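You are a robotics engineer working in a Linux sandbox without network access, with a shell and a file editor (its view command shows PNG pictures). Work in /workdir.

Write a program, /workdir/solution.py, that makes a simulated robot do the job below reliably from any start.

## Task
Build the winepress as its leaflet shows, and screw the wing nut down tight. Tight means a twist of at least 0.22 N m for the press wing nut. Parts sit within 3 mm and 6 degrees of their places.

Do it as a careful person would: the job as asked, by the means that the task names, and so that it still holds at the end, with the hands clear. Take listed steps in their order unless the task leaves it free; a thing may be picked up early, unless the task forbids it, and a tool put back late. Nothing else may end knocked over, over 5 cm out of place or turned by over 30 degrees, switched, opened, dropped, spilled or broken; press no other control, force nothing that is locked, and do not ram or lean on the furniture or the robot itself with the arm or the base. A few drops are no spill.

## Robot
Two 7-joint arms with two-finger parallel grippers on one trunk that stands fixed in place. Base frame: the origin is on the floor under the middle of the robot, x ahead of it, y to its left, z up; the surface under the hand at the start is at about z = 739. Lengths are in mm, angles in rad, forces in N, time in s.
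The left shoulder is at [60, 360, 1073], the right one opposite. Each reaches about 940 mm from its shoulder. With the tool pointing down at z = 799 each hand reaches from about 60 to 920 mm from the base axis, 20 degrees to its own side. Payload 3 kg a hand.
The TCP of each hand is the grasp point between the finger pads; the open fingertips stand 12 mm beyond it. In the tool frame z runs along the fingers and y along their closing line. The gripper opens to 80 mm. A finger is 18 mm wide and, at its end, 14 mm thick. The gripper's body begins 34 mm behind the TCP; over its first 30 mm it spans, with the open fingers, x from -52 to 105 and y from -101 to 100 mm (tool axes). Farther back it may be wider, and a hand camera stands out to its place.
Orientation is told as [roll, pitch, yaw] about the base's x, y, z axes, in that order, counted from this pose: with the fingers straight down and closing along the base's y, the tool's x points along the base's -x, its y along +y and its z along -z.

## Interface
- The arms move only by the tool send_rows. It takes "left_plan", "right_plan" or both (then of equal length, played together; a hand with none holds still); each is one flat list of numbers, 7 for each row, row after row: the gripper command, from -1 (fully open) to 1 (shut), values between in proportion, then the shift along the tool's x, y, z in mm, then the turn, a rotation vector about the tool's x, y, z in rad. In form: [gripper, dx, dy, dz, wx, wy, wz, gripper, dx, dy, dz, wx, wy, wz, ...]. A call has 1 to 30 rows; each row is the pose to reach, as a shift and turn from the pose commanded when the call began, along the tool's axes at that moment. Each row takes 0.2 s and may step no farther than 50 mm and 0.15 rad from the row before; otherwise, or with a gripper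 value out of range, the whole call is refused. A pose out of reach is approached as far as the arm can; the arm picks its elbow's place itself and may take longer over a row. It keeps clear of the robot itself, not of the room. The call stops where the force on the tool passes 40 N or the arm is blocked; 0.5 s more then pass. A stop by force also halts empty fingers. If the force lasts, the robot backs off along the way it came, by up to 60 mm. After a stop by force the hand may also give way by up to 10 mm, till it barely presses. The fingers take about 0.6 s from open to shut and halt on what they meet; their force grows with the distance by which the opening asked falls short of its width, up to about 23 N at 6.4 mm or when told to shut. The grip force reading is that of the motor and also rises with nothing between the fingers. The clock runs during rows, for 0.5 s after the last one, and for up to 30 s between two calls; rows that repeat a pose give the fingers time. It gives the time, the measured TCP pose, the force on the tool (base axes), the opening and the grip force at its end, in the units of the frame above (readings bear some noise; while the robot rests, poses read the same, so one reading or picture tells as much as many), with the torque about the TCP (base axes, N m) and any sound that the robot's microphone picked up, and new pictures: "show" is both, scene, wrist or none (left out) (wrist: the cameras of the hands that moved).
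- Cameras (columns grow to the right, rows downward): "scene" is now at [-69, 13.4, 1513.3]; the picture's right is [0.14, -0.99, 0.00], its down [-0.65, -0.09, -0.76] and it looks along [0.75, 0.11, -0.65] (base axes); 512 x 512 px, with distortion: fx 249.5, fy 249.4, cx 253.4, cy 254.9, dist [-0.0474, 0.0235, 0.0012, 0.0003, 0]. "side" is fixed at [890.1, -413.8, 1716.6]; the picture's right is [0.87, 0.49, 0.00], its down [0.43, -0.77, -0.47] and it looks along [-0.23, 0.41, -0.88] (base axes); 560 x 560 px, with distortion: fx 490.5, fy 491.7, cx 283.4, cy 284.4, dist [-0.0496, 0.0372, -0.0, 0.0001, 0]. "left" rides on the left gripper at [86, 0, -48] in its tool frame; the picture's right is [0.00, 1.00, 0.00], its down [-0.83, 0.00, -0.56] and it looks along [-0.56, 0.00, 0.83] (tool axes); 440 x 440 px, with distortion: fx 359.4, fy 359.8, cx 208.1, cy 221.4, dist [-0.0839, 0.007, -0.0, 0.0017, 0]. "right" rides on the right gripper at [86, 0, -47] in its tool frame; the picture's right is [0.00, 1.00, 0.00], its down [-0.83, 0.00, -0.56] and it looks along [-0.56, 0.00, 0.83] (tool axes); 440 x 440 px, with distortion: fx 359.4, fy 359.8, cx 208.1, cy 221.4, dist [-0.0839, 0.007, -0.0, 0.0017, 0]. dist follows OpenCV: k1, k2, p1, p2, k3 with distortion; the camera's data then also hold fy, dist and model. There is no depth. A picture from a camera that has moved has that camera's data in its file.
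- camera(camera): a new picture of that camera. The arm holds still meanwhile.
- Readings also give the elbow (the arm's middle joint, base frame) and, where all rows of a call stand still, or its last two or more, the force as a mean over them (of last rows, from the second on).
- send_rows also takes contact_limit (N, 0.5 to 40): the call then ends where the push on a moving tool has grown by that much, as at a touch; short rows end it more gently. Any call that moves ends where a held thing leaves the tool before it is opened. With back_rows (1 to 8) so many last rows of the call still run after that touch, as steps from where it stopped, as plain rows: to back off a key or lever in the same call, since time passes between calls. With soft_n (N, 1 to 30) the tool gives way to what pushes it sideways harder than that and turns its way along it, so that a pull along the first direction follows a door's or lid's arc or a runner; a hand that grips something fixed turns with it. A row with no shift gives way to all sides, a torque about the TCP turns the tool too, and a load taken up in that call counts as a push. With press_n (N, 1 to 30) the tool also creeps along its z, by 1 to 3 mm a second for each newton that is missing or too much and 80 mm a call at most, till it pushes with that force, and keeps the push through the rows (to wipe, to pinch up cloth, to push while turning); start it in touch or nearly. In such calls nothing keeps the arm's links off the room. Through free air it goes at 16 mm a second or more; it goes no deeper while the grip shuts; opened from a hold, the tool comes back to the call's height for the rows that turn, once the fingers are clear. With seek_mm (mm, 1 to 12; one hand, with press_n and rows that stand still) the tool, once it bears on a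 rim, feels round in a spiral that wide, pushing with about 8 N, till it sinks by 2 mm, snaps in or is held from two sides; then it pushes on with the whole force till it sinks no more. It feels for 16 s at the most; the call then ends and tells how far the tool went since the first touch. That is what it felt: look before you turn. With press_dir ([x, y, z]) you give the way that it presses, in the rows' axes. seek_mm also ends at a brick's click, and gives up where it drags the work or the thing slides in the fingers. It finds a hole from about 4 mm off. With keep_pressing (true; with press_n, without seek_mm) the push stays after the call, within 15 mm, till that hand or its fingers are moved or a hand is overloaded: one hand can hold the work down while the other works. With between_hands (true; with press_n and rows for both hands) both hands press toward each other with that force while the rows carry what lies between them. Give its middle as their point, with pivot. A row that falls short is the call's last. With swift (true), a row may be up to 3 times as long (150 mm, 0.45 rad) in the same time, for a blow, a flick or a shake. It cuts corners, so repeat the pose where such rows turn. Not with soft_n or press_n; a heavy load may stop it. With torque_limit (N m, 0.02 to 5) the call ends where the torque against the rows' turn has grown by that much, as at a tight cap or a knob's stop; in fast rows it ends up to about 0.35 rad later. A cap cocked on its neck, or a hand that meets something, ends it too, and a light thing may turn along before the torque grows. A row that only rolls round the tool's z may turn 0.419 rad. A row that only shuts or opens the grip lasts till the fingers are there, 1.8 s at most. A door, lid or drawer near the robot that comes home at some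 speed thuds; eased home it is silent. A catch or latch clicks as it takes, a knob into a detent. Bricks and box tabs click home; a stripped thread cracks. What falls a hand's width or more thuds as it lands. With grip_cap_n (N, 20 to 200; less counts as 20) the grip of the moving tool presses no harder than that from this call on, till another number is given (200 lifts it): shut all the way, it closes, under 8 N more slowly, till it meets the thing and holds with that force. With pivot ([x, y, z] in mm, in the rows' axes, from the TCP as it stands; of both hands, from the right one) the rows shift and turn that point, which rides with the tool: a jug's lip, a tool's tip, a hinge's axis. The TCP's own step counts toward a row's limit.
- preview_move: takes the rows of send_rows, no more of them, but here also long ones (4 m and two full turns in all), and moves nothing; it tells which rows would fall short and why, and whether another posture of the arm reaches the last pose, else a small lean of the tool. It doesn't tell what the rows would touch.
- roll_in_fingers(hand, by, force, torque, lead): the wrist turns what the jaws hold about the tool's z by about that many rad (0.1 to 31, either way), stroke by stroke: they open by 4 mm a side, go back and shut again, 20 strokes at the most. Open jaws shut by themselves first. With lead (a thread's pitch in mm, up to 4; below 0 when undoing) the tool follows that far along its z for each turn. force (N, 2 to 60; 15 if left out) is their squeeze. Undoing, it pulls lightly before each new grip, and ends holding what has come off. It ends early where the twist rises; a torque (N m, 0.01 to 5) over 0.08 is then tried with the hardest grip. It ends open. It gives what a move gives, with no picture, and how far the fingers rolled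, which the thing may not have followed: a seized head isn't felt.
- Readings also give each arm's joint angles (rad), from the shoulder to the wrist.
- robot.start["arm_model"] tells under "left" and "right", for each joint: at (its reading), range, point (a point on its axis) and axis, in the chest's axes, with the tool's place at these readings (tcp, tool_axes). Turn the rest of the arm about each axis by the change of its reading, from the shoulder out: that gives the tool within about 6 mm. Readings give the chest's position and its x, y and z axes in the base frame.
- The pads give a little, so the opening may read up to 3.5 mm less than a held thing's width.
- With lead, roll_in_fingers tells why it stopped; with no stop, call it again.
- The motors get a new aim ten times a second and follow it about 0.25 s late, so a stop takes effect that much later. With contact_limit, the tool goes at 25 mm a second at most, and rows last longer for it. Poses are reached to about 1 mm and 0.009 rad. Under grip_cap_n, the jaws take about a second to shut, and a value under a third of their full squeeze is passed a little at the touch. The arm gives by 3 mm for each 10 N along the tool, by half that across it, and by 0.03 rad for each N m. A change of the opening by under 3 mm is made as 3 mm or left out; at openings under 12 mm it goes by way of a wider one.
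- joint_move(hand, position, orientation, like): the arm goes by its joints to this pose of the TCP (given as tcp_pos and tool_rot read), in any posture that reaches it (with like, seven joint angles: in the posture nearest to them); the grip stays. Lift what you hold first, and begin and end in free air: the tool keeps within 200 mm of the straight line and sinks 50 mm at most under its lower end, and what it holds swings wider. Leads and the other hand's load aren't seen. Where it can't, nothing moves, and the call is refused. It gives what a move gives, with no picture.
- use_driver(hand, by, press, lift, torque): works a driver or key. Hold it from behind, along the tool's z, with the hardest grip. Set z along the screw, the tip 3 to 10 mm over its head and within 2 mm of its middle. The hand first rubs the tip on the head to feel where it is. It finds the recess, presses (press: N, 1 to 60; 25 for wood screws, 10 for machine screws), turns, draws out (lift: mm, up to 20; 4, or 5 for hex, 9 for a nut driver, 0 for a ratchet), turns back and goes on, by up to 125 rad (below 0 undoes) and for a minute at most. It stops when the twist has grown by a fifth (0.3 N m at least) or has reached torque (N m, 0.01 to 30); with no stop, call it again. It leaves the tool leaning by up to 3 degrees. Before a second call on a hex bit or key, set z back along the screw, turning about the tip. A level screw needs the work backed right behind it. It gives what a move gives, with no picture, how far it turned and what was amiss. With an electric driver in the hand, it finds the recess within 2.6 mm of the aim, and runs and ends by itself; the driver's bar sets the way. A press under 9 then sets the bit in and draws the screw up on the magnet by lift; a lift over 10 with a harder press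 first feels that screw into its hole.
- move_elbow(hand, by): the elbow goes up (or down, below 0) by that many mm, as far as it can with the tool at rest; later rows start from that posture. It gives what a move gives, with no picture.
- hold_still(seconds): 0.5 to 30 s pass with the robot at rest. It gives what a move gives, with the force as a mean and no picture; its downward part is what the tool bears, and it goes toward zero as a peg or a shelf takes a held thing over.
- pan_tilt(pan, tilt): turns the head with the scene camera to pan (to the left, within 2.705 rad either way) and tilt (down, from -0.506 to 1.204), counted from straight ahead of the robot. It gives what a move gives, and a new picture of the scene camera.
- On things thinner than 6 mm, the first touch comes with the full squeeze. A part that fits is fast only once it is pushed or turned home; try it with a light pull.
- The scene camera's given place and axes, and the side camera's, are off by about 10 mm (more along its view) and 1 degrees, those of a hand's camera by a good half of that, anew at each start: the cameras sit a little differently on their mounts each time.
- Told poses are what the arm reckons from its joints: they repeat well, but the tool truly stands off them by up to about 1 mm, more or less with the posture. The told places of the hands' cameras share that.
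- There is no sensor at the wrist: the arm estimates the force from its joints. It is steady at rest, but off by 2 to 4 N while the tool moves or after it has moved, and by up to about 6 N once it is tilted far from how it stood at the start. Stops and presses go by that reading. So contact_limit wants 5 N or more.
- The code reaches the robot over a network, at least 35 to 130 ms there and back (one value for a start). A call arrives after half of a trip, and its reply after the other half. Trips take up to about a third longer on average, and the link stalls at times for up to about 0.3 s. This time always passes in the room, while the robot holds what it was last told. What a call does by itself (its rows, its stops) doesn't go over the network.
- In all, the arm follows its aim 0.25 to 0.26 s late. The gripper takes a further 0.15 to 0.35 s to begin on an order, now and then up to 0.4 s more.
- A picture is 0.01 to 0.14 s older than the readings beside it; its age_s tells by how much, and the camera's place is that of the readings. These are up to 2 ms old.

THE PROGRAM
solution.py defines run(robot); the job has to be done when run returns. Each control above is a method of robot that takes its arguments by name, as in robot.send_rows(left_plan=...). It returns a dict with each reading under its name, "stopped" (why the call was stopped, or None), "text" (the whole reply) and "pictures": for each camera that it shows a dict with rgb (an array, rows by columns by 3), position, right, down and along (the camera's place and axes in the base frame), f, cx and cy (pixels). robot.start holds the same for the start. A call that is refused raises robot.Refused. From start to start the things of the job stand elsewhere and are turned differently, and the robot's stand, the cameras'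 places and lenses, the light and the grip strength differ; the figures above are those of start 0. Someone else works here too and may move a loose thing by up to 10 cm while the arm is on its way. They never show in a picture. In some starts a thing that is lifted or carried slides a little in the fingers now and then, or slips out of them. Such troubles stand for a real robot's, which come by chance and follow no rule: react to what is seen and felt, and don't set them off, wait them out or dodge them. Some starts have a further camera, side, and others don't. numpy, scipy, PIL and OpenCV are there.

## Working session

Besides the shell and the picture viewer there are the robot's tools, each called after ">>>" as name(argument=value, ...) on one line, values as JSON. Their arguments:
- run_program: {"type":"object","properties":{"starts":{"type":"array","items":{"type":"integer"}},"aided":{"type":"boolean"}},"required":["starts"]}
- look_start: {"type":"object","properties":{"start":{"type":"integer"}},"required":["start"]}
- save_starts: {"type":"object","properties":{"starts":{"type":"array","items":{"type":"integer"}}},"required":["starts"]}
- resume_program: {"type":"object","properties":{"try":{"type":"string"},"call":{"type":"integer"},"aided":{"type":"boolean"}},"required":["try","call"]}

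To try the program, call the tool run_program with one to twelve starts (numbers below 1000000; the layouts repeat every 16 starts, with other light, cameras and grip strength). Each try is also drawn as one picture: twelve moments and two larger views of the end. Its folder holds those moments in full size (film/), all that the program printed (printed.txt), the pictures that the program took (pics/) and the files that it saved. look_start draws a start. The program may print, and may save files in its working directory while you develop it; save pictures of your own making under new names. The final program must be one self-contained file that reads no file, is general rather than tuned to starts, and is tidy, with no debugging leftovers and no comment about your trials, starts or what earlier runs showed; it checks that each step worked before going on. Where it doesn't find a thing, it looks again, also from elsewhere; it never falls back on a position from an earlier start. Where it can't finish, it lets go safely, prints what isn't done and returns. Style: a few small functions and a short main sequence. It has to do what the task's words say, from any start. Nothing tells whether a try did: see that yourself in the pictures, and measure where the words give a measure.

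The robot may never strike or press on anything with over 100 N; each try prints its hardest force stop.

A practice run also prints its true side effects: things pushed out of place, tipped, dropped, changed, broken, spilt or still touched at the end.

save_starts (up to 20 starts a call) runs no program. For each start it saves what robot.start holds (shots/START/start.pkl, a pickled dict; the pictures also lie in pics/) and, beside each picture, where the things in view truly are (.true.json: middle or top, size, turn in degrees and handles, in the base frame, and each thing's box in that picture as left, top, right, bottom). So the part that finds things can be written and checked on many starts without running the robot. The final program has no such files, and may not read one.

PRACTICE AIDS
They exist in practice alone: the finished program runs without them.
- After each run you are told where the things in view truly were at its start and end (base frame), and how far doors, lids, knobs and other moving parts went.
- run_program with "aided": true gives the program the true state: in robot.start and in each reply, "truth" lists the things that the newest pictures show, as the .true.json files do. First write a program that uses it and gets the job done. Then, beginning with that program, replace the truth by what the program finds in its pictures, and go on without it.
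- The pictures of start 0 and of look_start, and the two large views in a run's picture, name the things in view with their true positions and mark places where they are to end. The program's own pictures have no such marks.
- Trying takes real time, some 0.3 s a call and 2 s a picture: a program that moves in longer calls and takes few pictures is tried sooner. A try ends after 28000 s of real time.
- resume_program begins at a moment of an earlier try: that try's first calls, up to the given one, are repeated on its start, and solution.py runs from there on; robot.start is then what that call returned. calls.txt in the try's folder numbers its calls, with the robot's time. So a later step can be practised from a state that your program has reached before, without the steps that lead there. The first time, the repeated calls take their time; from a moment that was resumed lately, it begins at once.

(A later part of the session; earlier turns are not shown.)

```bash
cd /workdir && cat src/a_geometry.py src/b_models.py src/c_vision.py
```

```text
"""Builds the winepress from its parts and screws the wing nut down.

Things are found by fitting their known shapes to the edges in the hand cameras' pictures. Each
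part is carried along a path that is checked against all else, and is looked at once it is placed.
Lengths are in mm, angles in rad; a pose is a 4 x 4 matrix in the base frame.
"""
from itertools import islice, product
from typing import NamedTuple

import cv2
import numpy as np
from numpy import pi
from numpy.linalg import inv, norm
from scipy.spatial import ConvexHull
from scipy.spatial.transform import Rotation

# ------------------------------------------------------------------------------------------ poses

DOWN = np.diag([-1.0, 1.0, -1.0])


def spin(vector):
    return Rotation.from_rotvec(vector).as_matrix()


def twist(pose):
    return Rotation.from_matrix(pose[:3, :3]).as_rotvec()


def frame(place=(0, 0, 0), axes=np.eye(3)):
    pose = np.eye(4)
    pose[:3, :3], pose[:3, 3] = axes, place
    return pose


def upright(x=0, y=0, z=0, yaw=0):
    return frame((x, y, z), spin([0, 0, yaw]))


def nudge(step):
    return frame(step[:3], spin(step[3:]))


def raised(pose, by):
    return upright(z=by) @ pose


def apply(pose, points):
    return np.asarray(points, float) @ pose[:3, :3].T + pose[:3, 3]


def wrap(angle):
    return (angle + pi) % (2 * pi) - pi


def yaw_and_lean(axes):
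    """Splits a rotation into a turn about z and a following turn about a level axis."""
    lean = np.cross([0, 0, 1], axes[:, 2])
    lean *= np.arctan2(norm(lean), axes[2, 2]) / max(norm(lean), 1e-9)
    level = spin(-lean) @ axes
    return np.arctan2(level[1, 0], level[0, 0]), lean


def apart(a, b):
    """The distance and the angle between two poses."""
    return norm(a[:3, 3] - b[:3, 3]), norm(twist(inv(a) @ b))


# ----------------------------------------------------------------------------------------- solids


def loft(*levels):
    """The corners of a stack of rectangles, each given as z, x0, x1, y0, y1."""
    return np.array([(x, y, z) for z, x0, x1, y0, y1 in levels for x in (x0, x1) for y in (y0, y1)], float)


def box(x0, x1, y0, y1, z0, z1):
    return loft((z0, x0, x1, y0, y1), (z1, x0, x1, y0, y1))


def prism(outline, z0, z1):
    return np.array([(x, y, z) for x, y in outline for z in (z0, z1)], float)


def lathe(*levels, angles=np.arange(36) * pi / 18):
    """The corners of a turned body, with each level given as z, radius."""
    return np.array([(r * np.cos(a), r * np.sin(a), z) for z, r in levels for a in angles])


def ring(r0, r1, z0, z1, gap=0.0):
    angles = np.linspace(gap - pi, pi - gap, 49)
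    return [lathe((z0, r0), (z0, r1), (z1, r0), (z1, r1), angles=angles[i:i + 2]) for i in range(48)]


def turned(corners, yaw):
    return apply(upright(yaw=yaw), corners)


class Shape:
    """A union of convex solids with points along their edges; blind solids only hide things."""

    def __init__(self, colour, solids, blind=(), pitch=2.5):
        self.colour = colour
        hulls = [ConvexHull(corners) for corners in [*solids, *blind]]
        planes = [np.unique(hull.equations.round(4), axis=0) for hull in hulls]
        self.corners = [hull.points for hull in hulls]
        self.planes = np.vstack(planes).astype(np.float32)
        self.firsts = np.cumsum([0] + [len(p) for p in planes[:-1]])
        self.bounds = np.array([np.vstack(self.corners).min(0), np.vstack(self.corners).max(0)])
        rows = np.array([row for hull in hulls[:len(solids)] for row in self.edge_rows(hull, pitch)])
        point, _, n1, n2 = np.hsplit(rows, 4)
        cos = (n1 * n2).sum(1, keepdims=True)
        in1, in2 = (n2 - cos * n1) / np.sqrt(1 - cos ** 2), (n1 - cos * n2) / np.sqrt(1 - cos ** 2)
        seam = self.holds(point + 0.6 * in1 - 0.15 * n1) | self.holds(point + 0.6 * in2 - 0.15 * n2)
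        keep = ~(seam | self.holds(point + 0.15 * (n1 + n2)))
        self.points, self.tangents, self.n1, self.n2 = np.hsplit(rows[keep], 4)
        self.sharp = cos[keep, 0] < 0.93
        faces = [self.face_points(hull.points[face]) for hull in hulls for face in hull.simplices]
        cloud = np.vstack([self.points, *self.corners, *faces])
        self.cloud = cloud[np.unique((cloud / 3).round(), axis=0, return_index=True)[1]]

    @staticmethod
    def edge_rows(hull, pitch):
        """Yields points on the hull's edges, each with its tangent and the two faces' normals."""
        for face, corner in product(range(len(hull.simplices)), range(3)):
            other = hull.neighbors[face, corner]
            n1, n2 = hull.equations[[face, other], :3]
            if other > face and n1 @ n2 < 0.9999:
                a, b = hull.points[np.delete(hull.simplices[face], corner)]
                count = round(norm(b - a) / pitch)
                for i in range(count):
                    yield [*(a + (b - a) * (i + 0.5) / count), *((b - a) / norm(b - a)), *n1, *n2]

    @staticmethod
    def face_points(triangle):
        count = int(np.sqrt(norm(np.cross(*(triangle[1:] - triangle[0])))) / 10)
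        shares = [(i, j, count - i - j) for i in range(count + 1) for j in range(count + 1 - i)]
        return np.array(shares) @ triangle / count if count else triangle

    def heights(self, points):
        return points.astype(np.float32) @ self.planes[:, :3].T + self.planes[:, 3]

    def holds(self, points, margin=0.0):
        return (np.maximum.reduceat(self.heights(points), self.firsts, axis=1) < margin).any(1)

    def hides(self, eye, points):
        """Which of the points the shape hides from the eye."""
        a, b = self.heights(points) + 0.08, self.heights(eye[None])
        with np.errstate(divide="ignore", invalid="ignore"):
            t = a / (a - b)
        enter = np.maximum.reduceat(np.where(a > 0, np.where(b > 0, 9, t), 0), self.firsts, axis=1)
        leave = np.minimum.reduceat(np.where((a <= 0) & (b > 0), t, 1), self.firsts, axis=1)
        return (enter < leave).any(1)


# ------------------------------------------------------------------------------------- the things
# Each shape has its origin at its foot. The press has its spout toward -x and its rib along y.

TABLE = 739.0
FLOOR = 56.0
SOCKET_RADIUS, SOCKET_DEPTH = 69.0, 18.0
SPINDLE_TOP = FLOOR + 124.7
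SLOTS = [upright(x, 0, 10) for x in (-100, -50, 0, 50, 100)]


def press_shapes():
    """The whole base, and its spout alone, which tells its turn."""
    top, bevel = FLOOR + SOCKET_DEPTH, FLOOR + SOCKET_DEPTH - 2.6
    inner = loft((FLOOR, 59, 63.69, -9.2, 9.2), (bevel, 59, 63.7, -9.2, 9.2), (top, 59, 62.5, -9.2, 9.2))
    outer = loft((FLOOR, 74.4, 80.4, -11.2, 11.2), (bevel, 74.4, 80.4, -11.2, 11.2), (top, 76, 80.4, -11.2, 11.2))
    wedge = np.array([(x, side * (y + more), z) for z, more in ((FLOOR, 1.1), (bevel, 1.1), (top, 0))
                      for x, y in ((67.3, 2.4), (78.4, 5.9)) for side in (-1, 1)])
    sockets = [turned(solid, (k + shift) * pi / 5)
               for k in range(10) for solid, shift in ((inner, 0), (outer, 0), (wedge, 0.5))]
    spout = [np.array([(x, side * y, FLOOR + z) for y in (13.3, 17.1)
                       for x, z in ((-94, 15), (-94, -2), (-122, 4.7), (-122, -2.8))]) for side in (-1, 1)]
    rib = box(-2.1, 2.1, -55.9, 55.9, FLOOR, FLOOR + 7.5)
    spindle = lathe((FLOOR, 6.1), (SPINDLE_TOP - 4.4, 6.1), (SPINDLE_TOP, 4.2), angles=np.arange(18) * pi / 9)
    rim, pan = ring(93.9, 98.2, FLOOR - 2, FLOOR + 14.9, gap=0.15), lathe((FLOOR - 2, 95), (FLOOR, 95))
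    return Shape("red", [*rim, *sockets, *spout, rib, spindle], blind=[pan]), Shape("red", spout, blind=[pan])


def notched_bar(y0, y1, z0, top):
    floor = top - 5
    lips = [loft((floor - 1, s * 37.2, s * 42.3, y0, y1), (floor, s * 37.2, s * 42.3, y0, y1),
                 (top, s * 38.4, s * 42.3, y0, y1)) for s in (-1, 1)]
    tooth = loft((floor - 1, -15.2, 15.2, y0, y1), (floor, -15.2, 15.2, y0, y1), (top, -14.2, 14.2, y0, y1))
    return [box(-42.3, 42.3, y0, y1, z0, floor), tooth, *lips]


def board_solids():
    arc = lathe((0, 56.5), angles=np.linspace(0.044, pi - 0.044, 25))[:, :2]
    outlines = ([*arc[:12], (8, 2.5), (5, 8.2)], [*arc[13:], (-8, 2.5), (-5, 8.2)], [*arc[11:14], (5, 8.2), (-5, 8.2)])
    return notched_bar(15.6, 35.7, 12.8, 34) + [prism(outline, 0, 13.8) for outline in outlines]


def stave_solids():
    return [loft((0, -5, 5, -17, 17), (89, -5, 5, -17, 17), (98, -2, 2, -13, 13)), box(-10.7, 10.7, -3, 3, 60, 66)]


def hub(radius, hole, z0, z1):
    """A hub, with a thin disc on it that stands for the mouth of its hole."""
    return [lathe((z0, radius), (z1, radius)), lathe((z1 - 0.5, hole), (z1 + 0.3, hole), angles=np.arange(18) * pi / 9)]


def wings(x0, x1, half_width, z0, z1):
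    return [box(s * x0, s * x1, -half_width, half_width, z0, z1) for s in (-1, 1)]


RACK_SOLID = box(-124.5, 124.5, -32, 32, 0, 23.3)
PRESS, SPOUT = press_shapes()
RACK = Shape("wood", [RACK_SOLID])
FULL_RACK = Shape("wood", [RACK_SOLID] + [apply(slot, solid) for slot in SLOTS for solid in stave_solids()])
LEAFLET = Shape("grey", [apply(nudge([0, 0, 0, 0, 0.49, 0]), box(0, 1.5, -210, 210, 0, 297))], pitch=5)
BOARD = Shape("plum", board_solids(), pitch=1.5)
BLOCK = Shape("wood", notched_bar(-10.1, 10.1, 0, 30), pitch=1.5)
STAVE = Shape("wood", stave_solids(), pitch=1.5)
HOOP = Shape("grey", ring(77.3, 80.3, 0, 15.5) + wings(79, 106, 6.1, 0, 15.2))
PLATE = Shape("grey", [lathe((0, 40.2), (6, 40.2)), *hub(17, 6.7, 5, 20.5)], pitch=1.5)
NUT = Shape("red", hub(15, 6.5, 0, 20.6) + wings(13, 42.2, 5.5, 8.5, 20.3), pitch=1.5)

# The logarithms of red over green and of red over blue, less those of the table.
TINTS = {"table": (0, 0), "grey": (0.11, 0), "wood": (0.36, 0.52), "plum": (0.4, 0.25), "red": (0.65, 0.6)}


def finger_boxes(gap):
    """The fingers in the tool frame, as x0, x1, y0, y1, z0, z1."""
    steps = ((9, 14, -7, 11.5), (10, 20, -15, -7), (11, 26, -35, -15))
    return [(-x, x, *sorted((s * gap / 2, s * (gap / 2 + y))), z0, z1) for s in (-1, 1) for x, y, z0, z1 in steps]


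BODY_BOXES = [(-22, 22, -102, 102, -50, -34), (-26, 26, -102, 102, -72, -50), (-32, 32, -102, 102, -110, -72),
              (-54, -22, -17, 17, -82, -38), (66, 107, -17, 17, -84, -43), (22, 70, -9, 9, -100, -58),
              (-52, 52, -52, 52, -260, -104), (-92, 92, -92, 92, -150, -116)]


# ----------------------------------------------------------------------------------------- seeing

EDGE_NOISE = 1.5
CELL = 2.0


class View:
    """A picture of a hand camera."""

    def __init__(self, picture, hand):
        axes = np.array([picture["right"], picture["down"], picture["along"]]).T
        self.told = frame(picture["position"], Rotation.from_matrix(axes).as_matrix())
        self.hand, self.tool = hand, hand.pose
        self.focal = np.array([picture["f"], picture.get("fy", picture["f"])])
        self.centre = np.array([picture["cx"], picture["cy"]])
        self.lens = np.array(picture.get("dist", np.zeros(5)), float)
        colour = cv2.GaussianBlur(np.log(picture["rgb"].astype(np.float32) + 12), (0, 0), 0.7)
        grey = colour.mean(2, keepdims=True)
        self.image = np.dstack([grey, 2 * (colour - grey)])
        self.tint = cv2.blur(colour[..., :1] - colour[..., 1:], (2, 2))
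        self.fingers = [box(*b) for b in finger_boxes(hand.gap)]

    @property
    def pose(self):
        return self.told @ self.hand.mount

    def pixels(self, points):
        local = apply(inv(self.pose), points)
        x, y = np.clip(local[..., :2] / np.maximum(local[..., 2:], 1), -1.5, 1.5).T
        k1, k2, p1, p2, k3 = self.lens
        r = x * x + y * y
        scale = 1 + r * (k1 + r * (k2 + r * k3))
        bent = [x * scale + 2 * p1 * x * y + p2 * (r + 2 * x * x), y * scale + p1 * (r + 2 * y * y) + 2 * p2 * x * y]
        return np.array(bent).T * self.focal + self.centre

    def coloured(self, colour):
        """1 on and next to the pixels of that colour."""
        distances = {name: norm(self.tint - self.hand.table_tint - tint, axis=2) for name, tint in TINTS.items()}
        mask = (distances[colour] < np.min(list(distances.values()), axis=0) + 0.03).astype(np.uint8)
        return cv2.dilate(cv2.medianBlur(mask, 3), np.ones((5, 5))).astype(np.float32)

    def cover(self, solids, margin=0):
        """The pixels that these convex solids cover."""
        mask = np.zeros(self.image.shape[:2], np.uint8)
        for corners in solids:
            cv2.fillConvexPoly(mask, cv2.convexHull(self.pixels(corners).round().astype(np.int32)), 1)
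        return cv2.dilate(mask, np.ones((2 * margin + 1,) * 2))

    def open_pixels(self, hidden=()):
        """1 where neither a finger nor one of the hidden things is in the way."""
        solids = [apply(self.tool, corners) for corners in self.fingers]
        solids += [apply(pose, corners) for shape, pose in hidden for corners in shape.corners]
        mask = 1 - self.cover(solids, margin=3)
        return cv2.erode(mask, np.ones((5, 5)), borderValue=0).astype(np.float32)

    def visible(self, shape, pose, others=()):
        """The indices of the shape's edge points that show as edges in this picture."""
        eye = apply(inv(pose), self.pose[:3, 3])
        sight = eye - shape.points
        sight /= norm(sight, axis=1, keepdims=True)
        face1, face2 = (sight * shape.n1).sum(1), (sight * shape.n2).sum(1)
        facing = np.where(shape.sharp, np.maximum(face1, face2) > 0.12, face1 * face2 < 0)
        free = sample(self.open_pixels(), self.pixels(apply(pose, shape.points))[None])[0] > 0.5
        seen = np.flatnonzero(facing & free)
        for other, place in [(shape, pose), *others]:
            relative = inv(place) @ pose
            seen = seen[~other.hides(apply(relative, eye), apply(relative, shape.points[seen]))]
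        return seen

    def profiles(self, pixels, normals, offsets):
        """The strength of edges across the normals, at these offsets from the pixels."""
        line = pixels[:, None] + offsets[:, None] * normals[:, None]
        across, along = 0.5 * normals[:, None], 1.3 * normals[:, None, ::-1] * [1, -1]
        step = sum(sample(self.image, line + k * along + across) - sample(self.image, line + k * along - across)
                   for k in (-1, 0, 1))
        return norm(step, axis=2) / 3


def sample(image, pixels):
    return cv2.remap(image, pixels.astype(np.float32), None, cv2.INTER_CUBIC)


class Belief:
    """What is known of some unknowns: their mean and covariance."""

    def __init__(self, spread):
        self.mean, self.cov = np.zeros(len(spread)), np.diag(np.square(spread))

    def update(self, view, shape, place, others=()):
        """Fits the shape, which stands at place(unknowns), to a view. Returns how many of its
        edge points lie on edges of the picture, and how many should."""
        x, cov = self.mean, self.cov
        for reach in (0, 3, 2, 1.5, 1.5):
            if reach in (0, 3):
                seen = view.visible(shape, place(x), others)
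            if len(seen) < 20:
                return np.zeros(2)
            pixels, normals, slopes = linearise(view, shape, seen, place, x)
            if not reach:
                x = x + rough_step(view, pixels, normals, slopes, cov)
                continue
            offsets, strengths = nearest_edges(view, pixels, normals, reach)
            step = np.zeros(len(x))
            for _ in range(4):
                weights = strengths / (1 + (4 * (offsets - slopes @ step) / reach) ** 2) / EDGE_NOISE ** 2
                cov = inv(inv(self.cov) + slopes.T @ (weights[:, None] * slopes))
                step = cov @ (slopes.T @ (weights * offsets) + inv(self.cov) @ (self.mean - x))
            x = x + step
        self.mean, self.cov = x, cov
        close = abs(offsets - slopes @ step) < 0.8
        return np.array([(strengths * close) @ sample(view.coloured(shape.colour), pixels[None])[0], len(seen)])


def linearise(view, shape, seen, place, x):
    """The edge points' pixels and normals, and how each unknown moves them along the normals."""
    points = shape.points[seen]
    pixels = view.pixels(apply(place(x), points))
    tangents = view.pixels(apply(place(x), points + shape.tangents[seen] / 2)) - pixels
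    normals = tangents[:, ::-1] * [-1, 1] / (norm(tangents, axis=1, keepdims=True) + 1e-9)
    slopes = [((view.pixels(apply(place(x + 1e-4 * unit), points)) - pixels) * normals).sum(1) / 1e-4
              for unit in np.eye(len(x))]
    return pixels, normals, np.array(slopes).T


def rough_step(view, pixels, normals, slopes, cov):
    """Tries many likely changes of the unknowns; returns the one that puts most points on edges."""
    some = slice(None, None, len(pixels) // 500 + 1)
    slopes, root = slopes[some], np.linalg.cholesky(cov)
    reach = int(np.clip(3 * norm(slopes @ root, axis=1).max(), 4, 60))
    edges = view.profiles(pixels[some], normals[some], np.arange(-reach, reach + 0.1, 0.5))
    edges = np.maximum(edges - cv2.blur(edges, (17, 1)), 0)
    edges /= edges + 0.03
    random, best = np.random.default_rng(0), np.zeros((1, len(cov)))
    for spread in (1.2, 0.5, 0.25, 0.12):
        tries = np.vstack([best, best[random.integers(len(best), size=1500)]
                           + spread * random.normal(size=(1500, len(cov)))])
        columns = np.clip(2 * (tries @ (slopes @ root).T + reach) + 0.5, 0, 4 * reach).astype(int)
        blurred = cv2.GaussianBlur(edges, (0, 1), max(1, 0.2 * spread * reach))
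        merit = blurred[np.arange(len(edges)), columns].mean(1) * np.exp(-0.008 * (tries ** 2).sum(1))
        best = tries[np.argsort(-merit)[:20]]
    return root @ best[0]


def nearest_edges(view, pixels, normals, reach):
    """The offset to the best edge near each pixel, and its clearness from 0 to 1."""
    offsets = np.arange(-reach - 0.5, reach + 0.6, 0.5)
    edges = view.profiles(pixels, normals, offsets)
    before, here, after = edges[:, :-2], edges[:, 1:-1], edges[:, 2:]
    merit = np.sqrt(here) * np.exp(-0.7 * (offsets[1:-1] / reach) ** 2) * ((here >= before) & (here > after))
    best = np.arange(len(pixels)), merit.argmax(1)
    shift = 0.25 * (before - after)[best] / np.minimum((before - 2 * here + after)[best], -1e-6)
    found = merit[best] > 0
    return (offsets[1:-1][best[1]] + shift) * found, np.clip((here[best] - 0.012) / 0.04, 0, 1) * found


def fit(shape, pose, views, spread, others=(), axes=None):
    """The best pose near the given one, and the share of the shape's edges that the views confirm.
    The spread is that of the shifts and turns in the frame axes, by default a level one at the pose."""
    axes = frame(pose[:3, 3]) if axes is None else axes
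    belief = Belief(spread)

    def place(x):
        return axes @ nudge(x) @ inv(axes) @ pose

    hits, points = sum(belief.update(view, shape, place, others) for view in views)
    return place(belief.mean), hits / max(points, 40)


class Search:
    """Looks for a shape on a stretch of the table, by the level edges that several views show."""

    def __init__(self, shape, views, area, known=()):
        self.shape, self.views = shape, views
        self.grid = np.moveaxis(np.mgrid[area[0]:area[1]:CELL, area[2]:area[3]:CELL], 0, 2)
        self.masks = [np.dstack([view.open_pixels(known), view.coloured(shape.colour)]) for view in views]
        self.levels = {}

    def edge_maps(self, height):
        """For each of 12 directions, how clearly an edge of that direction shows in each cell."""
        if height not in self.levels:
            points = np.dstack([self.grid, np.full(self.grid.shape[:2], TABLE + height)])
            angles = np.arange(12)[:, None, None].astype(np.float32) * pi / 12
            total, count = 0, 0.2
            for view, mask in zip(self.views, self.masks):
                pixels = view.pixels(points)
                flat = sample(view.image, pixels)
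                free, coloured = np.moveaxis(sample(mask, pixels) > 0.7, 2, 0)
                gx, gy = cv2.Sobel(flat, -1, 0, 1, scale=1 / 8), cv2.Sobel(flat, -1, 1, 0, scale=1 / 8)
                cos, sin = (gy * gy - gx * gx).sum(2), -2 * (gx * gy).sum(2)
                size = np.hypot(cos, sin) + 1e-9
                match = np.maximum((cos * np.cos(2 * angles) + sin * np.sin(2 * angles)) / size, 0) ** 2
                total, count = total + match * (free * coloured * size / (size + 0.002)), count + free
            self.levels[height] = (total / count).astype(np.float32)
        return self.levels[height]

    def candidates(self, rest, count):
        """The likeliest poses of the shape, lying on the table as rest tells, with their merits."""
        shape = self.shape
        points, tangents = apply(rest, shape.points), shape.tangents @ rest[:3, :3].T
        upward = np.maximum(shape.n1 @ rest[2, :3], shape.n2 @ rest[2, :3]) > 0.4
        keep = np.flatnonzero(upward & shape.sharp & (abs(tangents[:, 2]) < 0.25) & (points[:, 2] < 120))
        keep = keep[~shape.hides(apply(inv(rest), [0, 0, 1e4]), shape.points[keep])]
        keep = keep[np.random.default_rng(0).permutation(len(keep))[:240]]
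        points, directions = points[keep], np.arctan2(tangents[keep, 1], tangents[keep, 0])
        pad, (rows, columns) = int(norm(points[:, :2], axis=1).max() / CELL) + 2, self.grid.shape[:2]
        heights = (points[:, 2] / 3).round() * 3
        maps = {h: np.pad(self.edge_maps(h), ((0, 0), (pad, pad), (pad, pad))) for h in set(heights)}
        best, best_yaw = np.zeros((2, rows, columns), np.float32)
        for yaw in np.arange(-pi, pi, 1.3 / pad):
            merit = np.zeros((rows, columns), np.float32)
            cells = (turned(points, yaw)[:, :2] / CELL).round().astype(int) + pad
            for (i, j), height, direction in zip(cells, heights, np.round((directions + yaw) * 12 / pi)):
                merit += maps[height][int(direction) % 12, i:i + rows, j:j + columns]
            best_yaw[merit > best] = yaw
            best = np.maximum(best, merit)
        peaks = np.argwhere(best == cv2.dilate(best, np.ones((9, 9))))
        peaks = sorted(map(tuple, peaks), key=lambda cell: -best[cell])[:count]
        return [(upright(*self.grid[cell], TABLE, best_yaw[cell]) @ rest, best[cell] / len(points)) for cell in peaks]
```

```bash
cd /workdir && cat src/d_arm.py src/e_plan.py
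```

```text
# ------------------------------------------------------------------------------------------- arms

SIDES = {"left": 1, "right": -1}
CAMERA_PLACE = np.array([86.0, 0.0, -47.5])
CAMERA_SLANT = 0.597


class Trouble(Exception):
    """A step did not work."""


class Slipped(Trouble):
    """The held part has left the fingers."""


def tool_pose(place, yaw, lean=(0, 0, 0)):
    return frame(place, spin(lean) @ spin([0, 0, yaw]) @ DOWN)


def viewpoint(target, distance, yaw, slant):
    """The tool pose from which its camera sees the target, slant rad off the plumb line."""
    heading = spin([0, 0, yaw])
    axes = heading @ spin([0, CAMERA_SLANT - slant, 0]) @ DOWN
    eye = np.asarray(target) - distance * heading @ [np.sin(slant), 0, -np.cos(slant)]
    return frame(eye - axes @ CAMERA_PLACE, axes)


class Hand:
    """One arm with its gripper and camera."""

    def __init__(self, robot, side):
        self.robot, self.side, self.sign = robot, side, SIDES[side]
        self.reading = dict(robot.start)
        self.shoulder = np.add(self.reading["chest position"], [60, 360 * self.sign, 0])
        self.aim = self.pose
        self.opening = 80.0
        self.mount = np.eye(4)
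        self.table_tint = np.zeros(2)

    def read(self, name):
        return np.array(self.reading[f"{self.side}_{name}"], float)

    @property
    def pose(self):
        return frame(self.read("tcp_pos"), Rotation.from_euler("xyz", self.read("tool_rot")).as_matrix() @ DOWN)

    @property
    def gap(self):
        return float(self.read("finger_gap"))

    def call(self, control, **arguments):
        reply = getattr(self.robot, control)(**arguments)
        self.reading.update(reply)
        return reply

    def wrist_turn(self, pose):
        """The last joint's angle at this pose, counted from the middle of its range."""
        arm = pose[:3, 3] - 207 * pose[:3, 2] - self.shoulder
        x, y, _ = (arm - [0, 0, 0.55 * norm(arm[:2])]) @ pose[:3, :3]
        return wrap(0.785 * self.sign - np.arctan2(y, -x))

    def heading(self, pose):
        """The tool's lean, and its yaw with as many whole turns as the wrist needs for it."""
        yaw, lean = yaw_and_lean(pose[:3, :3] @ DOWN)
        x, y, _ = pose[:3, 3] - self.shoulder
        rough = np.arctan2(y, x) - 0.785 * self.sign + self.wrist_turn(pose)
        return rough + wrap(yaw - rough), lean

    def spare_reach(self, pose):
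        """By how much the arm could still stretch at this pose."""
        arm = pose[:3, 3] - 207 * pose[:3, 2] - self.shoulder
        along = arm @ pose[:3, 2]
        return 719.4 - np.hypot(np.sqrt(arm @ arm - along ** 2) - 88, along)

    def reaches(self, pose):
        return self.spare_reach(pose) > 8 and abs(self.wrist_turn(pose)) < 2.92

    def between(self, a, b, step, turn):
        """Poses from after a up to b, turning the way that the wrist allows."""
        (yaw, lean_a), (yaw_b, lean_b) = self.heading(a), self.heading(b)
        by = yaw_b - yaw
        count = int(max(apart(a, b)[0] / step, np.hypot(by, norm(lean_b - lean_a)) / turn)) + 1
        return [tool_pose(a[:3, 3] + t * (b - a)[:3, 3], yaw + t * by, lean_a + t * (lean_b - lean_a))
                for t in np.arange(1, count + 1) / count]

    def play(self, poses, **options):
        """Runs through the poses; returns why the arm stopped early, or None."""
        for first in range(0, len(poses), 30):
            batch = poses[first:first + 30]
            steps = [inv(self.aim) @ pose for pose in batch]
            rows = [float(v) for s in steps for v in (1 - self.opening / 40, *s[:3, 3], *twist(s))]
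            reply = self.call("send_rows", **{f"{self.side}_plan": rows}, **options)
            distance, angle = apart(self.pose, batch[-1])
            stopped = reply["stopped"] or ("it fell short" if distance > 8 or angle > 0.08 else None)
            self.aim = self.pose if stopped else batch[-1]
            if self.opening == 0 and self.gap < 2:
                raise Slipped(f"something slipped from the {self.side} hand")
            if stopped:
                return stopped
        return None

    def move(self, *targets, step=40.0, turn=0.14):
        poses = [self.aim]
        for target in targets:
            poses += self.between(poses[-1], target, step, turn) + [target]
        stopped = self.play(poses[1:])
        if stopped:
            raise Trouble(f"the {self.side} arm stopped on its way: {stopped}")

    def settle(self, target):
        """Moves a short way, slowly, and corrects what the arm's friction leaves of it."""
        self.move(target, step=10, turn=0.06)
        for _ in range(4):
            distance, angle = apart(self.pose, target)
            if distance < 0.4 and angle < 0.004:
                break
            error = inv(self.pose) @ target
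            self.play([target @ nudge(0.6 * np.r_[error[:3, 3], twist(error)])] * 2)
            self.aim = target

    def lower(self, target, force=8.0):
        """Goes gently to the target; tells whether it met something on the way."""
        poses = self.between(self.aim, target, 4, 0.03)
        return self.play(poses + [target], contact_limit=force) is not None

    def set_opening(self, opening):
        self.opening = float(np.clip(opening, 0, 80))
        self.play([self.aim] * 2)

    def look(self):
        self.call("hold_still", seconds=0.5)
        picture = self.call("camera", camera=self.side)["pictures"][self.side]
        return View(picture, self)


# --------------------------------------------------------------------------------------- planning

LOOK_HEIGHT = 55.0


class Grip(NamedTuple):
    """A way to hold a part: the tool's pose in the part's frame, the width between the pads and how
    much wider they open on the way to it. A rough grip only serves to shift the part on the table."""
    pose: np.ndarray
    width: float
    cost: float
    play: float
    rough: bool


def pinches(centre, yaw, width, tilts, offset=0.0, cost=0.0, play=14.0, rough=False):
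    """Grips from both sides that close across the yaw, with the fingertips down to the centre's
    height. Offset and tilt both go away from the camera's side."""
    poses = [frame((offset, 0, 11.5 * np.cos(t) + 9 * abs(np.sin(t))), spin([0, t, 0]) @ DOWN) for t in tilts]
    return [Grip(upright(*centre, yaw + side) @ pose, width, cost + abs(tilt) - 0.2 * tilt, play, rough)
            for side in (0, pi) for pose, tilt in zip(poses, tilts)]


class Kind(NamedTuple):
    """A sort of part. It looks the same after each of its turns. It comes in over its seat at hover,
    begins to engage entry mm above the seat, and is let go slide mm above it."""
    name: str
    shape: Shape
    grips: list
    turns: tuple = (0, pi)
    hover: tuple = (0, 0, 16)
    entry: float = 5.0
    slide: float = 0.0


ROUND = tuple(np.arange(12) * pi / 6)
TILTS = (0, 0.2, -0.2, 0.35, -0.35, 0.5, -0.5)
BOARD_GRIPS = [*pinches((0, 25.65, 20.5), 0, 20.1, (0.3, 0.4, 0.55), offset=26),
               *pinches((0, 25.65, 20.5), 0, 20.1, TILTS, cost=0.5)]
BLOCK_GRIPS = [*pinches((0, 0, 8), 0, 20.2, (0.3, 0.4, 0.55), offset=26),
               *pinches((0, 0, 8), 0, 20.2, TILTS, cost=0.5),
               *pinches((0, 0, 26), pi / 2, 30, TILTS, cost=2, play=8, rough=True),
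               *pinches((39.9, 0, 26), pi / 2, 5, TILTS, cost=3, play=8, rough=True),
               *pinches((-39.9, 0, 26), pi / 2, 5, TILTS, cost=3, play=8, rough=True)]
STAVE_GRIPS = [*pinches((0, 0, 80), pi / 2, 10, (0, 0.15, -0.15, 0.3, -0.3)),
               *pinches((0, 0, 70), 0, 34, TILTS, cost=0.6)]
HOOP_GRIPS = [grip for x in (-91.5, 91.5) for grip in pinches((x, 0, 8), pi / 2, 29, TILTS)]
LUG_GRIPS = pinches((0, 0, 4), 0, 12, TILTS, offset=-94)
PLATE_GRIPS = [grip for yaw in ROUND[:6] for grip in pinches((0, 0, 8), yaw, 34, (*TILTS, 0.62, 0.75))]
NUT_GRIPS = pinches((0, 0, 4.5), 0, 30, TILTS)

BOARDS = Kind("board", BOARD, BOARD_GRIPS, turns=(0,), hover=(0, 7, 27), entry=18)
BLOCKS = Kind("block", BLOCK, BLOCK_GRIPS)
STAVES = Kind("stave", STAVE, STAVE_GRIPS, hover=(0, 0, 27), entry=18, slide=5)
HOOPS = Kind("hoop", HOOP, HOOP_GRIPS, hover=(0, 0, 42), entry=32, slide=25.5)
PLATES = Kind("plate", PLATE, PLATE_GRIPS, turns=ROUND, hover=(0, 0, 50), entry=41)
NUTS = Kind("wing nut", NUT, NUT_GRIPS, turns=ROUND, hover=(0, 0, 19), entry=9.5)


class Thing:
    """Something on the table; a part has a kind."""

    def __init__(self, shape, pose, kind=None):
        self.shape, self.pose, self.kind = shape, pose, kind


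class Move(NamedTuple):
    hand: Hand
    part: Thing
    grip: Grip
    goal: np.ndarray
    cost: float


def gripper_boxes(gap):
    return np.array(finger_boxes(gap) + [np.add(b, (-2, 2) * 3) for b in BODY_BOXES])


def load_box(shape, held):
    """The box round a held part, in the tool frame."""
    corners = apply(held, np.vstack(shape.corners))
    return np.array([corners.min(0), corners.max(0)]).T.ravel()


class Room:
    """The things that a hand has to keep clear of."""

    def __init__(self, things):
        self.cloud = np.vstack([apply(thing.pose, thing.shape.cloud) for thing in things]).astype(np.float32)

    def clearance(self, pose, boxes):
        """How near the boxes, which ride on the pose, come to anything, up to 25 mm."""
        middles, halves = (boxes[:, 1::2] + boxes[:, ::2]) / 2, (boxes[:, 1::2] - boxes[:, ::2]) / 2
        lowest = (apply(pose, middles)[:, 2] - halves @ abs(pose[2, :3])).min()
        near = apply(inv(pose), self.cloud[self.cloud[:, 2] > lowest - 25])
        near = near[((near > boxes[:, ::2].min(0) - 25) & (near < boxes[:, 1::2].max(0) + 25)).all(1)]
        gaps = [np.square(np.maximum(abs(near - middle) - half, 0)).sum(1).min(initial=625)
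                for middle, half in zip(middles, halves)]
        return min(np.sqrt(min(gaps)), lowest - TABLE)

    def hazard(self, hand, pose, gap):
        """The cost of going straight down to a pose with the fingers so wide; infinite if it can't be."""
        if not (hand.reaches(pose) and hand.reaches(raised(pose, LOOK_HEIGHT))):
            return np.inf
        least = 25.0
        for height in (0, 12, 25, 45, 70, 100):
            least = min(least, self.clearance(raised(pose, height), gripper_boxes(gap)))
            if least < 0.5:
                return np.inf
        stretch = 30 - hand.spare_reach(raised(pose, LOOK_HEIGHT))
        return 0.3 * max(0, 3 - least) + 0.02 * max(0, stretch) + 2 * max(0, abs(hand.wrist_turn(pose)) - 2.7)

    def route(self, hand, start, end, boxes):
        """The corners of the lowest free way up, across and down, or None."""
        for height in min(start[2, 3], end[2, 3]) + np.arange(0, 360, 12):
            up, over = (raised(pose, max(0, height - pose[2, 3])) for pose in (start, end))
            way = [up, *hand.between(up, over, 15, 0.12)]
            if min(map(hand.spare_reach, way)) < 3:
                return None
            if all(self.clearance(pose, boxes) > 10 for pose in way[::-1]):
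                return [up, over, end]
        return None


def on_table(pose):
    return pose[2, 3] < TABLE + 4


def slide(part, goal):
    return 0.0 if on_table(goal) else part.kind.slide


def release_gap(grip):
    return grip.width + 6


def best_move(bench, part, goals, limit, rough=False):
    """The cheapest way for a hand to take the part to one of the goals, or None."""
    room, turns = bench.room(part), [upright(yaw=turn) for turn in part.kind.turns]
    grips = [grip for grip in part.kind.grips if rough or not grip.rough]
    options = [(grip.cost + bench.bias(hand, goal), index, hand, goal @ turn)
               for index, grip in enumerate(grips) for hand in bench.hands for goal in goals for turn in turns]
    best, picks = None, {}
    for cost, index, hand, goal in sorted(options, key=lambda option: option[0]):
        if cost >= limit:
            break
        grip = grips[index]
        pick, put = part.pose @ grip.pose, raised(goal, slide(part, goal)) @ grip.pose
        if (index, hand) not in picks:
            picks[index, hand] = room.hazard(hand, pick, grip.width + grip.play)
        cost += picks[index, hand] + 0.05 * apart(pick, put)[1]
        if cost < limit:
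            cost += room.hazard(hand, put, release_gap(grip))
        boxes = np.vstack([gripper_boxes(grip.width), load_box(part.shape, inv(grip.pose))])
        if cost < limit and room.route(hand, pick, put, boxes):
            best, limit = Move(hand, part, grip, goal, cost), cost
    return best


def free_spots(bench, part):
    """Places where the part could wait: empty slots for a stave, else free table, the nearest first."""
    if part.kind is STAVES:
        spots = [rack.pose @ slot for rack in bench.things if rack.shape is RACK for slot in SLOTS]
        staves = np.array([stave.pose[:3, 3] for stave in bench.parts(STAVES)])
        return [spot for spot in spots if norm(staves - spot[:3, 3], axis=1).min() > 20]
    cloud, yaw = bench.room(part).cloud[:, :2], yaw_and_lean(part.pose[:3, :3])[0]
    spots = [upright(x, y, TABLE, yaw) for x in range(580, 860, 35) for y in range(-340, 520, 35)]
    spots.sort(key=lambda spot: apart(spot, part.pose)[0])
    return (spot for spot in spots if norm(cloud - spot[:2, 3], axis=1).min() > norm(part.shape.bounds[1, :2]) + 15)


def detours(bench, part, seats):
    """Yields moves to spots from which the part can be taken to a seat, with the cost of both moves."""
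    here = part.pose
    for spot in islice(free_spots(bench, part), 40):
        move = best_move(bench, part, [spot], limit=8.0, rough=True)
        part.pose = spot
        onward = move and best_move(bench, part, seats, limit=3.5)
        part.pose = here
        if onward:
            yield move._replace(cost=move.cost + 2 * onward.cost + 0.004 * apart(spot, here)[0])


def plan(bench, parts, seats):
    """The next move: a part straight to a seat, the farthest part first, or else a detour."""
    parts = sorted(parts, key=lambda part: -min(norm(part.pose[:2, 3] - h.shoulder[:2]) for h in bench.hands))
    for part in parts:
        move = best_move(bench, part, seats, limit=3.5)
        if move:
            return move
    moves = [move for part in parts for move in islice(detours(bench, part, seats), 8)]
    if not moves:
        raise Trouble(f"no way was found to take the {parts[0].kind.name} to its place")
    return min(moves, key=lambda move: move.cost)
```

```bash
cd /workdir && cat src/f_job.py
```

```text
# ---------------------------------------------------------------------------------------- the job

# The leaflet's steps: which parts go to which seats, in the frame of the press.
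STEPS = [
    (BOARDS, [upright(0.5 * side, 0, FLOOR, -side * pi / 2) for side in (1, -1)]),
    (BLOCKS, [upright(0, 26.1 * side, FLOOR + 29) for side in (1, -1)]),
    (BLOCKS, [upright(26.1 * side, 0, FLOOR + 54, pi / 2) for side in (1, -1)]),
    (STAVES, [upright(yaw=k * pi / 5) @ upright(SOCKET_RADIUS, 0, FLOOR) for k in range(10)]),
    (HOOPS, [upright(0, 0, FLOOR + 66, pi / 2)]),
    (PLATES, [upright(0, 0, FLOOR + 84)]),
    (NUTS, [upright(0, 0, FLOOR + 115.4)]),
]
NUT_DOWN = FLOOR + 105.0
PITCH = 1.75
TIGHT = 0.5  # N m; what is asked for, with room for the error of the arm's estimate


class Bench:
    """The two hands and all that is known to be on the table."""

    def __init__(self, robot):
        self.hands = [Hand(robot, side) for side in SIDES]
        self.things = []
        self.press = None

    def parts(self, kind):
        return [thing for thing in self.things if thing.kind is kind]

    def room(self, *without):
        return Room([thing for thing in self.things if thing not in without])

    def shapes(self, *without):
        return [(thing.shape, thing.pose) for thing in self.things if thing not in without]

    def other(self, hand):
        return next(other for other in self.hands if other is not hand)

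    def bias(self, hand, goal):
        """A cost that leaves each goal to the hand that is nearer to it."""
        own, others = (norm(goal[:2, 3] - h.shoulder[:2]) for h in (hand, self.other(hand)))
        return max(0, 0.9 + 0.004 * (own - others))


    def travel(self, hand, end, load=None):
        """Takes the hand, with the part that it holds, over everything to the end."""
        boxes = gripper_boxes(hand.gap)
        if load:
            boxes = np.vstack([boxes, load_box(load.shape, inv(hand.aim) @ load.pose)])
        corners = self.room(load).route(hand, hand.aim, end, boxes)
        if not corners:
            raise Trouble(f"the {hand.side} hand finds no free way")
        hand.move(corners[0], step=25)
        hand.move(corners[1])
        hand.move(end, step=25)

    def park(self, hand):
        rest = tool_pose((430, 470 * hand.sign, 1060), 0)
        if apart(hand.aim, rest)[0] > 20:
            self.travel(hand, rest)


# ------------------------------------------------------------------------------------ finding things

WORK_AREA = (510, 1060, -520, 620)
SURVEY = {"left": [(750, 430), (750, 150)], "right": [(720, -300), (720, -80)]}
ON_TABLE = [2, 2, 0.7, 0.003, 0.003, 0.04]


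class Lost(Trouble):
    """A part is not where it was thought to be."""

    def __init__(self, part):
        super().__init__(f"the {part.kind.name} is not where it was")
        self.part = part


def rough_press(view):
    """The press as one picture of an uncalibrated camera shows it."""
    pose, _ = Search(PRESS, [view], (540, 900, -120, 320)).candidates(np.eye(4), 1)[0]
    pose, score = fit(PRESS, pose, [view], [4, 4, 6, 0.01, 0.01, 0.03])
    turns = [pose @ upright(yaw=k * pi / 5) for k in range(10)]
    pose = max(turns, key=lambda turn: fit(SPOUT, turn, [view], [0.2] * 3 + [0.001] * 3)[1])
    return upright(*pose[:2, 3], TABLE, yaw_and_lean(pose[:3, :3])[0]), score


def calibrate(hand):
    """Finds the press, and from several views of it how the hand's camera truly sits."""
    for y in (100, 0, 200):
        hand.move(viewpoint((720, y, FLOOR + TABLE), 380, -0.35 * hand.sign, 0.55))
        press, score = rough_press(hand.look())
        if score > 0.5:
            break
    else:
        raise Trouble("the press was not found")
    middle = apply(press, (0, 0, FLOOR + 15))
    bearing = np.arctan2(*(middle - hand.shoulder)[1::-1])
    belief = Belief([5, 5, 7, 0.012, 0.012, 0.012, 7, 7, 0.7, 0.001, 0.001, 0.03])
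    for turn, distance, slant in ((0, 330, 0.45), (1.25, 250, 0.85), (0, 260, 0.6), (-1.25, 250, 0.85), (0, 250, 0.95)):
        pose = viewpoint(middle, distance, bearing + turn, slant)
        if hand.reaches(pose):
            hand.move(pose)
            view = hand.look()
            belief.cov[6:9, 6:9] += 0.1 * np.eye(3)
            belief.update(view, PRESS, lambda x: view.told @ inv(view.told @ nudge(x[:6])) @ press @ nudge(x[6:]))
    hand.mount = nudge(belief.mean[:6])
    return press @ nudge(belief.mean[6:])


def find(bench, shape, views, area=WORK_AREA, spread=ON_TABLE, without=None):
    """The poses at which the views show this shape on the table, the clearest first."""
    known, found = bench.shapes(without), []
    for pose, merit in Search(shape, views, area, known).candidates(np.eye(4), 7):
        if shape is LEAFLET and pose[0, 0] < 0:
            pose = pose @ upright(yaw=pi)
        pose, score = fit(shape, pose, views, spread, known)
        if merit > 0.35 and score > 0.4:
            found.append((merit * merit * score, pose))
    poses = []
    for _, pose in sorted(found, key=lambda entry: -entry[0]):
        if not any(shape.holds(apply(inv(other) @ pose, shape.cloud), -1.5).any() for other in poses):
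            poses.append(pose)
    return poses


def look_at(bench, spot, turn, distance=400):
    """A picture of a spot on the table by the nearer hand, from a direction turned off its own."""
    hand = min(bench.hands, key=lambda hand: norm(hand.shoulder[:2] - spot[:2]))
    bearing = np.arctan2(*(spot[:2] - hand.shoulder[:2])[::-1])
    poses = (viewpoint((*spot[:2], TABLE), distance, bearing + turn, slant) for slant in np.arange(0.3, 1.0, 0.1))
    pose = next((pose for pose in poses if hand.spare_reach(pose) > 25), None)
    if pose is None:
        return []
    bench.park(bench.other(hand))
    hand.set_opening(80)
    bench.travel(hand, pose)
    return [hand.look()]


def relocate(bench, part):
    """Finds a part that is no longer where it was: round that place first, then all over the table."""
    last = part.pose[:2, 3]
    near = [(last, 0.4), (last, -0.4)]
    wide = [(np.array(spot), 0) for spot in product((640, 840), (-330, -90, 150, 420))]
    views = []
    for looks in (near, wide):
        views += [view for spot, turn in looks for view in look_at(bench, spot, turn)]
        poses = find(bench, part.shape, views, without=part)
        if poses:
            part.pose = poses[0]
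            return
    raise Trouble(f"the {part.kind.name} was not found again")


def survey(bench):
    """Calibrates both hands and finds everything on the table."""
    views, presses = [], []
    for hand in bench.hands:
        for x, y in SURVEY[hand.side]:
            hand.move(viewpoint((x, y, TABLE), 470, 0, 0.3))
            views.append(hand.look())
        hand.table_tint = np.median(views[-2].tint, axis=(0, 1))
        presses.append(calibrate(hand))
        hand.move(tool_pose((430, 470 * hand.sign, 1060), 0))
    bench.press = Thing(PRESS, presses[0])
    bench.things.append(bench.press)
    for pose in find(bench, FULL_RACK, views)[:2]:
        bench.things += [Thing(RACK, pose)] + [Thing(STAVE, pose @ slot, STAVES) for slot in SLOTS]
    for pose in find(bench, LEAFLET, views, (780, *WORK_AREA[1:]), [2, 25, 0.5, 0.002, 0.03, 0.02])[:1]:
        bench.things.append(Thing(LEAFLET, pose))
    for kind, count in ((HOOPS, 1), (BOARDS, 2), (BLOCKS, 4), (PLATES, 1), (NUTS, 1)):
        bench.things += [Thing(kind.shape, pose, kind) for pose in find(bench, kind.shape, views)[:count]]


# ------------------------------------------------------------------------------------ handling parts

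IN_HAND = [2, 1.2, 2, 0.01, 0.05, 0.012]
PRESS_DRIFT = [1.5, 1.5, 0.7, 0.002, 0.002, 0.005]


def holds(hand, grip):
    return -3.6 < hand.gap - grip.width < 2


def take(bench, move):
    """Looks at the part from close by and grips it."""
    hand, part, grip = move.hand, move.part, move.grip
    bench.park(bench.other(hand))
    hand.set_opening(grip.width + grip.play)
    bench.travel(hand, raised(part.pose @ grip.pose, LOOK_HEIGHT))
    view = hand.look()
    pose, score = fit(part.shape, part.pose, [view], ON_TABLE, bench.shapes(part))
    if score < 0.5:
        raise Lost(part)
    part.pose = pose
    part.seen = seen_shift(bench, view, part)
    hand.settle(raised(pose @ grip.pose, 28))
    close_on(hand, part, grip, pose @ grip.pose)


def close_on(hand, part, grip, target):
    """Goes down over the part and shuts the fingers on it."""
    if hand.lower(raised(target, 2)):
        hand.move(raised(hand.aim, LOOK_HEIGHT), step=15)
        raise Lost(part)
    hand.settle(target)
    hand.set_opening(0)
    if not holds(hand, grip):
        let_go(hand, grip)
        raise Lost(part)


def let_go(hand, grip):
    hand.set_opening(release_gap(grip))
    hand.move(raised(hand.aim, 20), step=8)
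    hand.move(raised(hand.aim, LOOK_HEIGHT - 20), step=20)


def seen_shift(bench, view, part):
    """How the press, and all with it, stands off its known pose for this hand's present posture."""
    pose, _ = fit(PRESS, bench.press.pose, [view], PRESS_DRIFT, bench.shapes(bench.press))
    return pose @ inv(bench.press.pose)


def line_up(bench, move, held, hover):
    """Brings the held part to the hover; returns its pose in the hand and the goal as last seen."""
    hand, part = move.hand, move.part
    for _ in range(3):
        view = hand.look()
        if not holds(hand, move.grip):
            raise Lost(part)
        part.pose = view.tool @ held
        goal = seen_shift(bench, view, part) @ move.goal
        part.pose, score = fit(part.shape, part.pose, [view], IN_HAND, bench.shapes(part), view.tool)
        held = inv(view.tool) @ part.pose
        distance, angle = apart(part.pose, goal @ hover)
        if distance < 2 and angle < 0.03:
            break
        hand.move(goal @ hover @ inv(held), step=10, turn=0.06)
    return held, goal


def carry(bench, move):
    """Carries the part to just above its goal; returns its pose in the hand and the goal as seen."""
    hand, part, kind = move.hand, move.part, move.part.kind
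    hover, held = upright(z=15) if on_table(move.goal) else upright(*kind.hover), inv(move.grip.pose)
    hand.move(raised(hand.aim, 20), step=7)
    part.pose = hand.aim @ held
    bench.travel(hand, move.goal @ hover @ inv(held), part)
    if on_table(move.goal):
        return held, move.goal
    held, goal = line_up(bench, move, held, hover)
    hand.settle(raised(goal, kind.entry + 2.5) @ inv(held))
    return held, goal


def put(bench, move):
    """Sets the part in at its goal and lets go."""
    hand, part = move.hand, move.part
    held, goal = carry(bench, move)
    hand.lower(raised(goal, slide(part, goal) or -1.0) @ inv(held))
    left = (inv(goal) @ hand.pose @ held)[2, 3] - slide(part, goal)
    let_go(hand, move.grip)
    part.pose = move.goal
    return left


def inspect(bench, hand, part):
    """Measures where a part stands after it was let go."""
    view = hand.look()
    shift = seen_shift(bench, view, part)
    pose, score = fit(part.shape, shift @ part.pose, [view], [1.5, 1.5, 2, 0.02, 0.02, 0.02], bench.shapes(part))
    part.pose = inv(shift) @ pose
    return shift


def nearest_turn(part, seat):
    """The seat, turned as the part that lies in it is."""
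    return min((seat @ upright(yaw=turn) for turn in part.kind.turns), key=lambda goal: apart(part.pose, goal)[1])


def misfit(part, seat):
    """By how much the part's middle is off its place in the seat, and by what angle."""
    middle = frame(part.shape.bounds.mean(0))
    distance, angle = apart(part.pose @ middle, nearest_turn(part, seat) @ middle)
    return distance, norm(yaw_and_lean(part.pose[:3, :3])[1]) if part.kind.turns is ROUND else angle


def sits(part, seat):
    distance, angle = misfit(part, seat)
    return distance < (1.5 if part.kind is HOOPS else 2.3) and angle < 0.07


def true_up(bench, hoop, seat):
    """Shifts the hoop, which is round the staves already, by a lug to its very place."""
    room = bench.room(hoop)
    moves = [Move(hand, hoop, grip, nearest_turn(hoop, seat),
                  grip.cost + room.hazard(hand, hoop.pose @ grip.pose, grip.width + grip.play))
             for hand in bench.hands for grip in LUG_GRIPS]
    move = min(moves, key=lambda move: move.cost)
    if move.cost == np.inf:
        raise Trouble("the hoop is askew and out of reach")
    take(bench, move)
    move.hand.lower(hoop.seen @ move.goal @ move.grip.pose, force=12)
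    let_go(move.hand, move.grip)
    hoop.pose = move.goal
    return move


def fill(bench, kind, seats):
    """Does one step of the leaflet."""
    every_seat = [bench.press.pose @ seat for sort, places in STEPS if sort is kind for seat in places]
    seats = [bench.press.pose @ seat for seat in seats]
    for _ in range(2 * len(seats) + 3):
        empty = [seat for seat in seats if not any(sits(part, seat) for part in bench.parts(kind))]
        if not empty:
            return
        loose = [part for part in bench.parts(kind) if not any(sits(part, seat) for seat in every_seat)]
        askew = [part for part in loose if any(misfit(part, seat)[0] < 20 for seat in empty)]
        try:
            if askew and kind is HOOPS:
                move = true_up(bench, askew[0], empty[0])
            else:
                move = plan(bench, askew[:1] or loose, empty)
                take(bench, move)
                put(bench, move)
            inspect(bench, move.hand, move.part)
        except Slipped:
            let_go(move.hand, move.grip)
            move.part.pose = upright(*move.hand.aim[:2, 3], TABLE)
            relocate(bench, move.part)
        except Lost as lost:
            relocate(bench, lost.part)
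    raise Trouble(f"not every {kind.name} is in its place")


def stroke_start(bench, hand, nut):
    """The nut's pose on the spindle's axis, named by the wing that leaves the wrist half a turn."""
    yaw = yaw_and_lean(nut.pose[:3, :3])[0]
    poses = [upright(*bench.press.pose[:2, 3], nut.pose[2, 3], yaw + turn) for turn in (0, pi)]
    return min(poses, key=lambda pose: abs(hand.wrist_turn(pose @ NUT_GRIPS[0].pose) - 1.35))


def half_turn(hand, slowly):
    """Turns the held nut down by half a turn; tells whether it is tight."""
    start = raised(hand.aim, -0.5)
    angles = np.linspace(0, hand.wrist_turn(start) + 1.7, 91 if slowly else 31)
    if not hand.play([start @ nudge([0, 0, PITCH * a / (2 * pi), 0, 0, a]) for a in angles[1:]], torque_limit=0.45):
        return False
    twists = [0.0]
    while len(twists) < 12 and min(twists[-2:]) < TIGHT:
        hand.play([hand.aim @ upright(yaw=0.03)] * 2)
        twists.append(hand.read("torque")[2])
    return min(twists[-2:]) >= TIGHT


def screw_down(bench):
    """Turns the nut, which is on the spindle's tip, stroke by stroke until it is tight."""
    nut, grip = bench.parts(NUTS)[0], NUT_GRIPS[0]
    hand = max(bench.hands, key=lambda hand: hand.spare_reach(nut.pose @ grip.pose))
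    bench.park(bench.other(hand))
    bench.travel(hand, raised(stroke_start(bench, hand, nut) @ grip.pose, LOOK_HEIGHT))
    shift = inspect(bench, hand, nut)
    for _ in range(24):
        nut.pose = stroke_start(bench, hand, nut)
        start, height = shift @ nut.pose @ grip.pose, nut.pose[2, 3] - bench.press.pose[2, 3] - NUT_DOWN
        hand.set_opening(grip.width + grip.play)
        hand.move(raised(start, 30))
        close_on(hand, nut, grip, start)
        tight = half_turn(hand, slowly=height < 2)
        nut.pose = inv(shift) @ hand.pose @ inv(grip.pose)
        let_go(hand, grip)
        shift = inspect(bench, hand, nut)
        if tight:
            if height > 3:
                raise Trouble("the wing nut jams before it is down")
            return
    raise Trouble("the wing nut does not get tight")


def run(robot):
    bench = Bench(robot)
    survey(bench)
    for kind, seats in STEPS:
        fill(bench, kind, seats)
    screw_down(bench)
    for hand in bench.hands:
        bench.park(hand)
```

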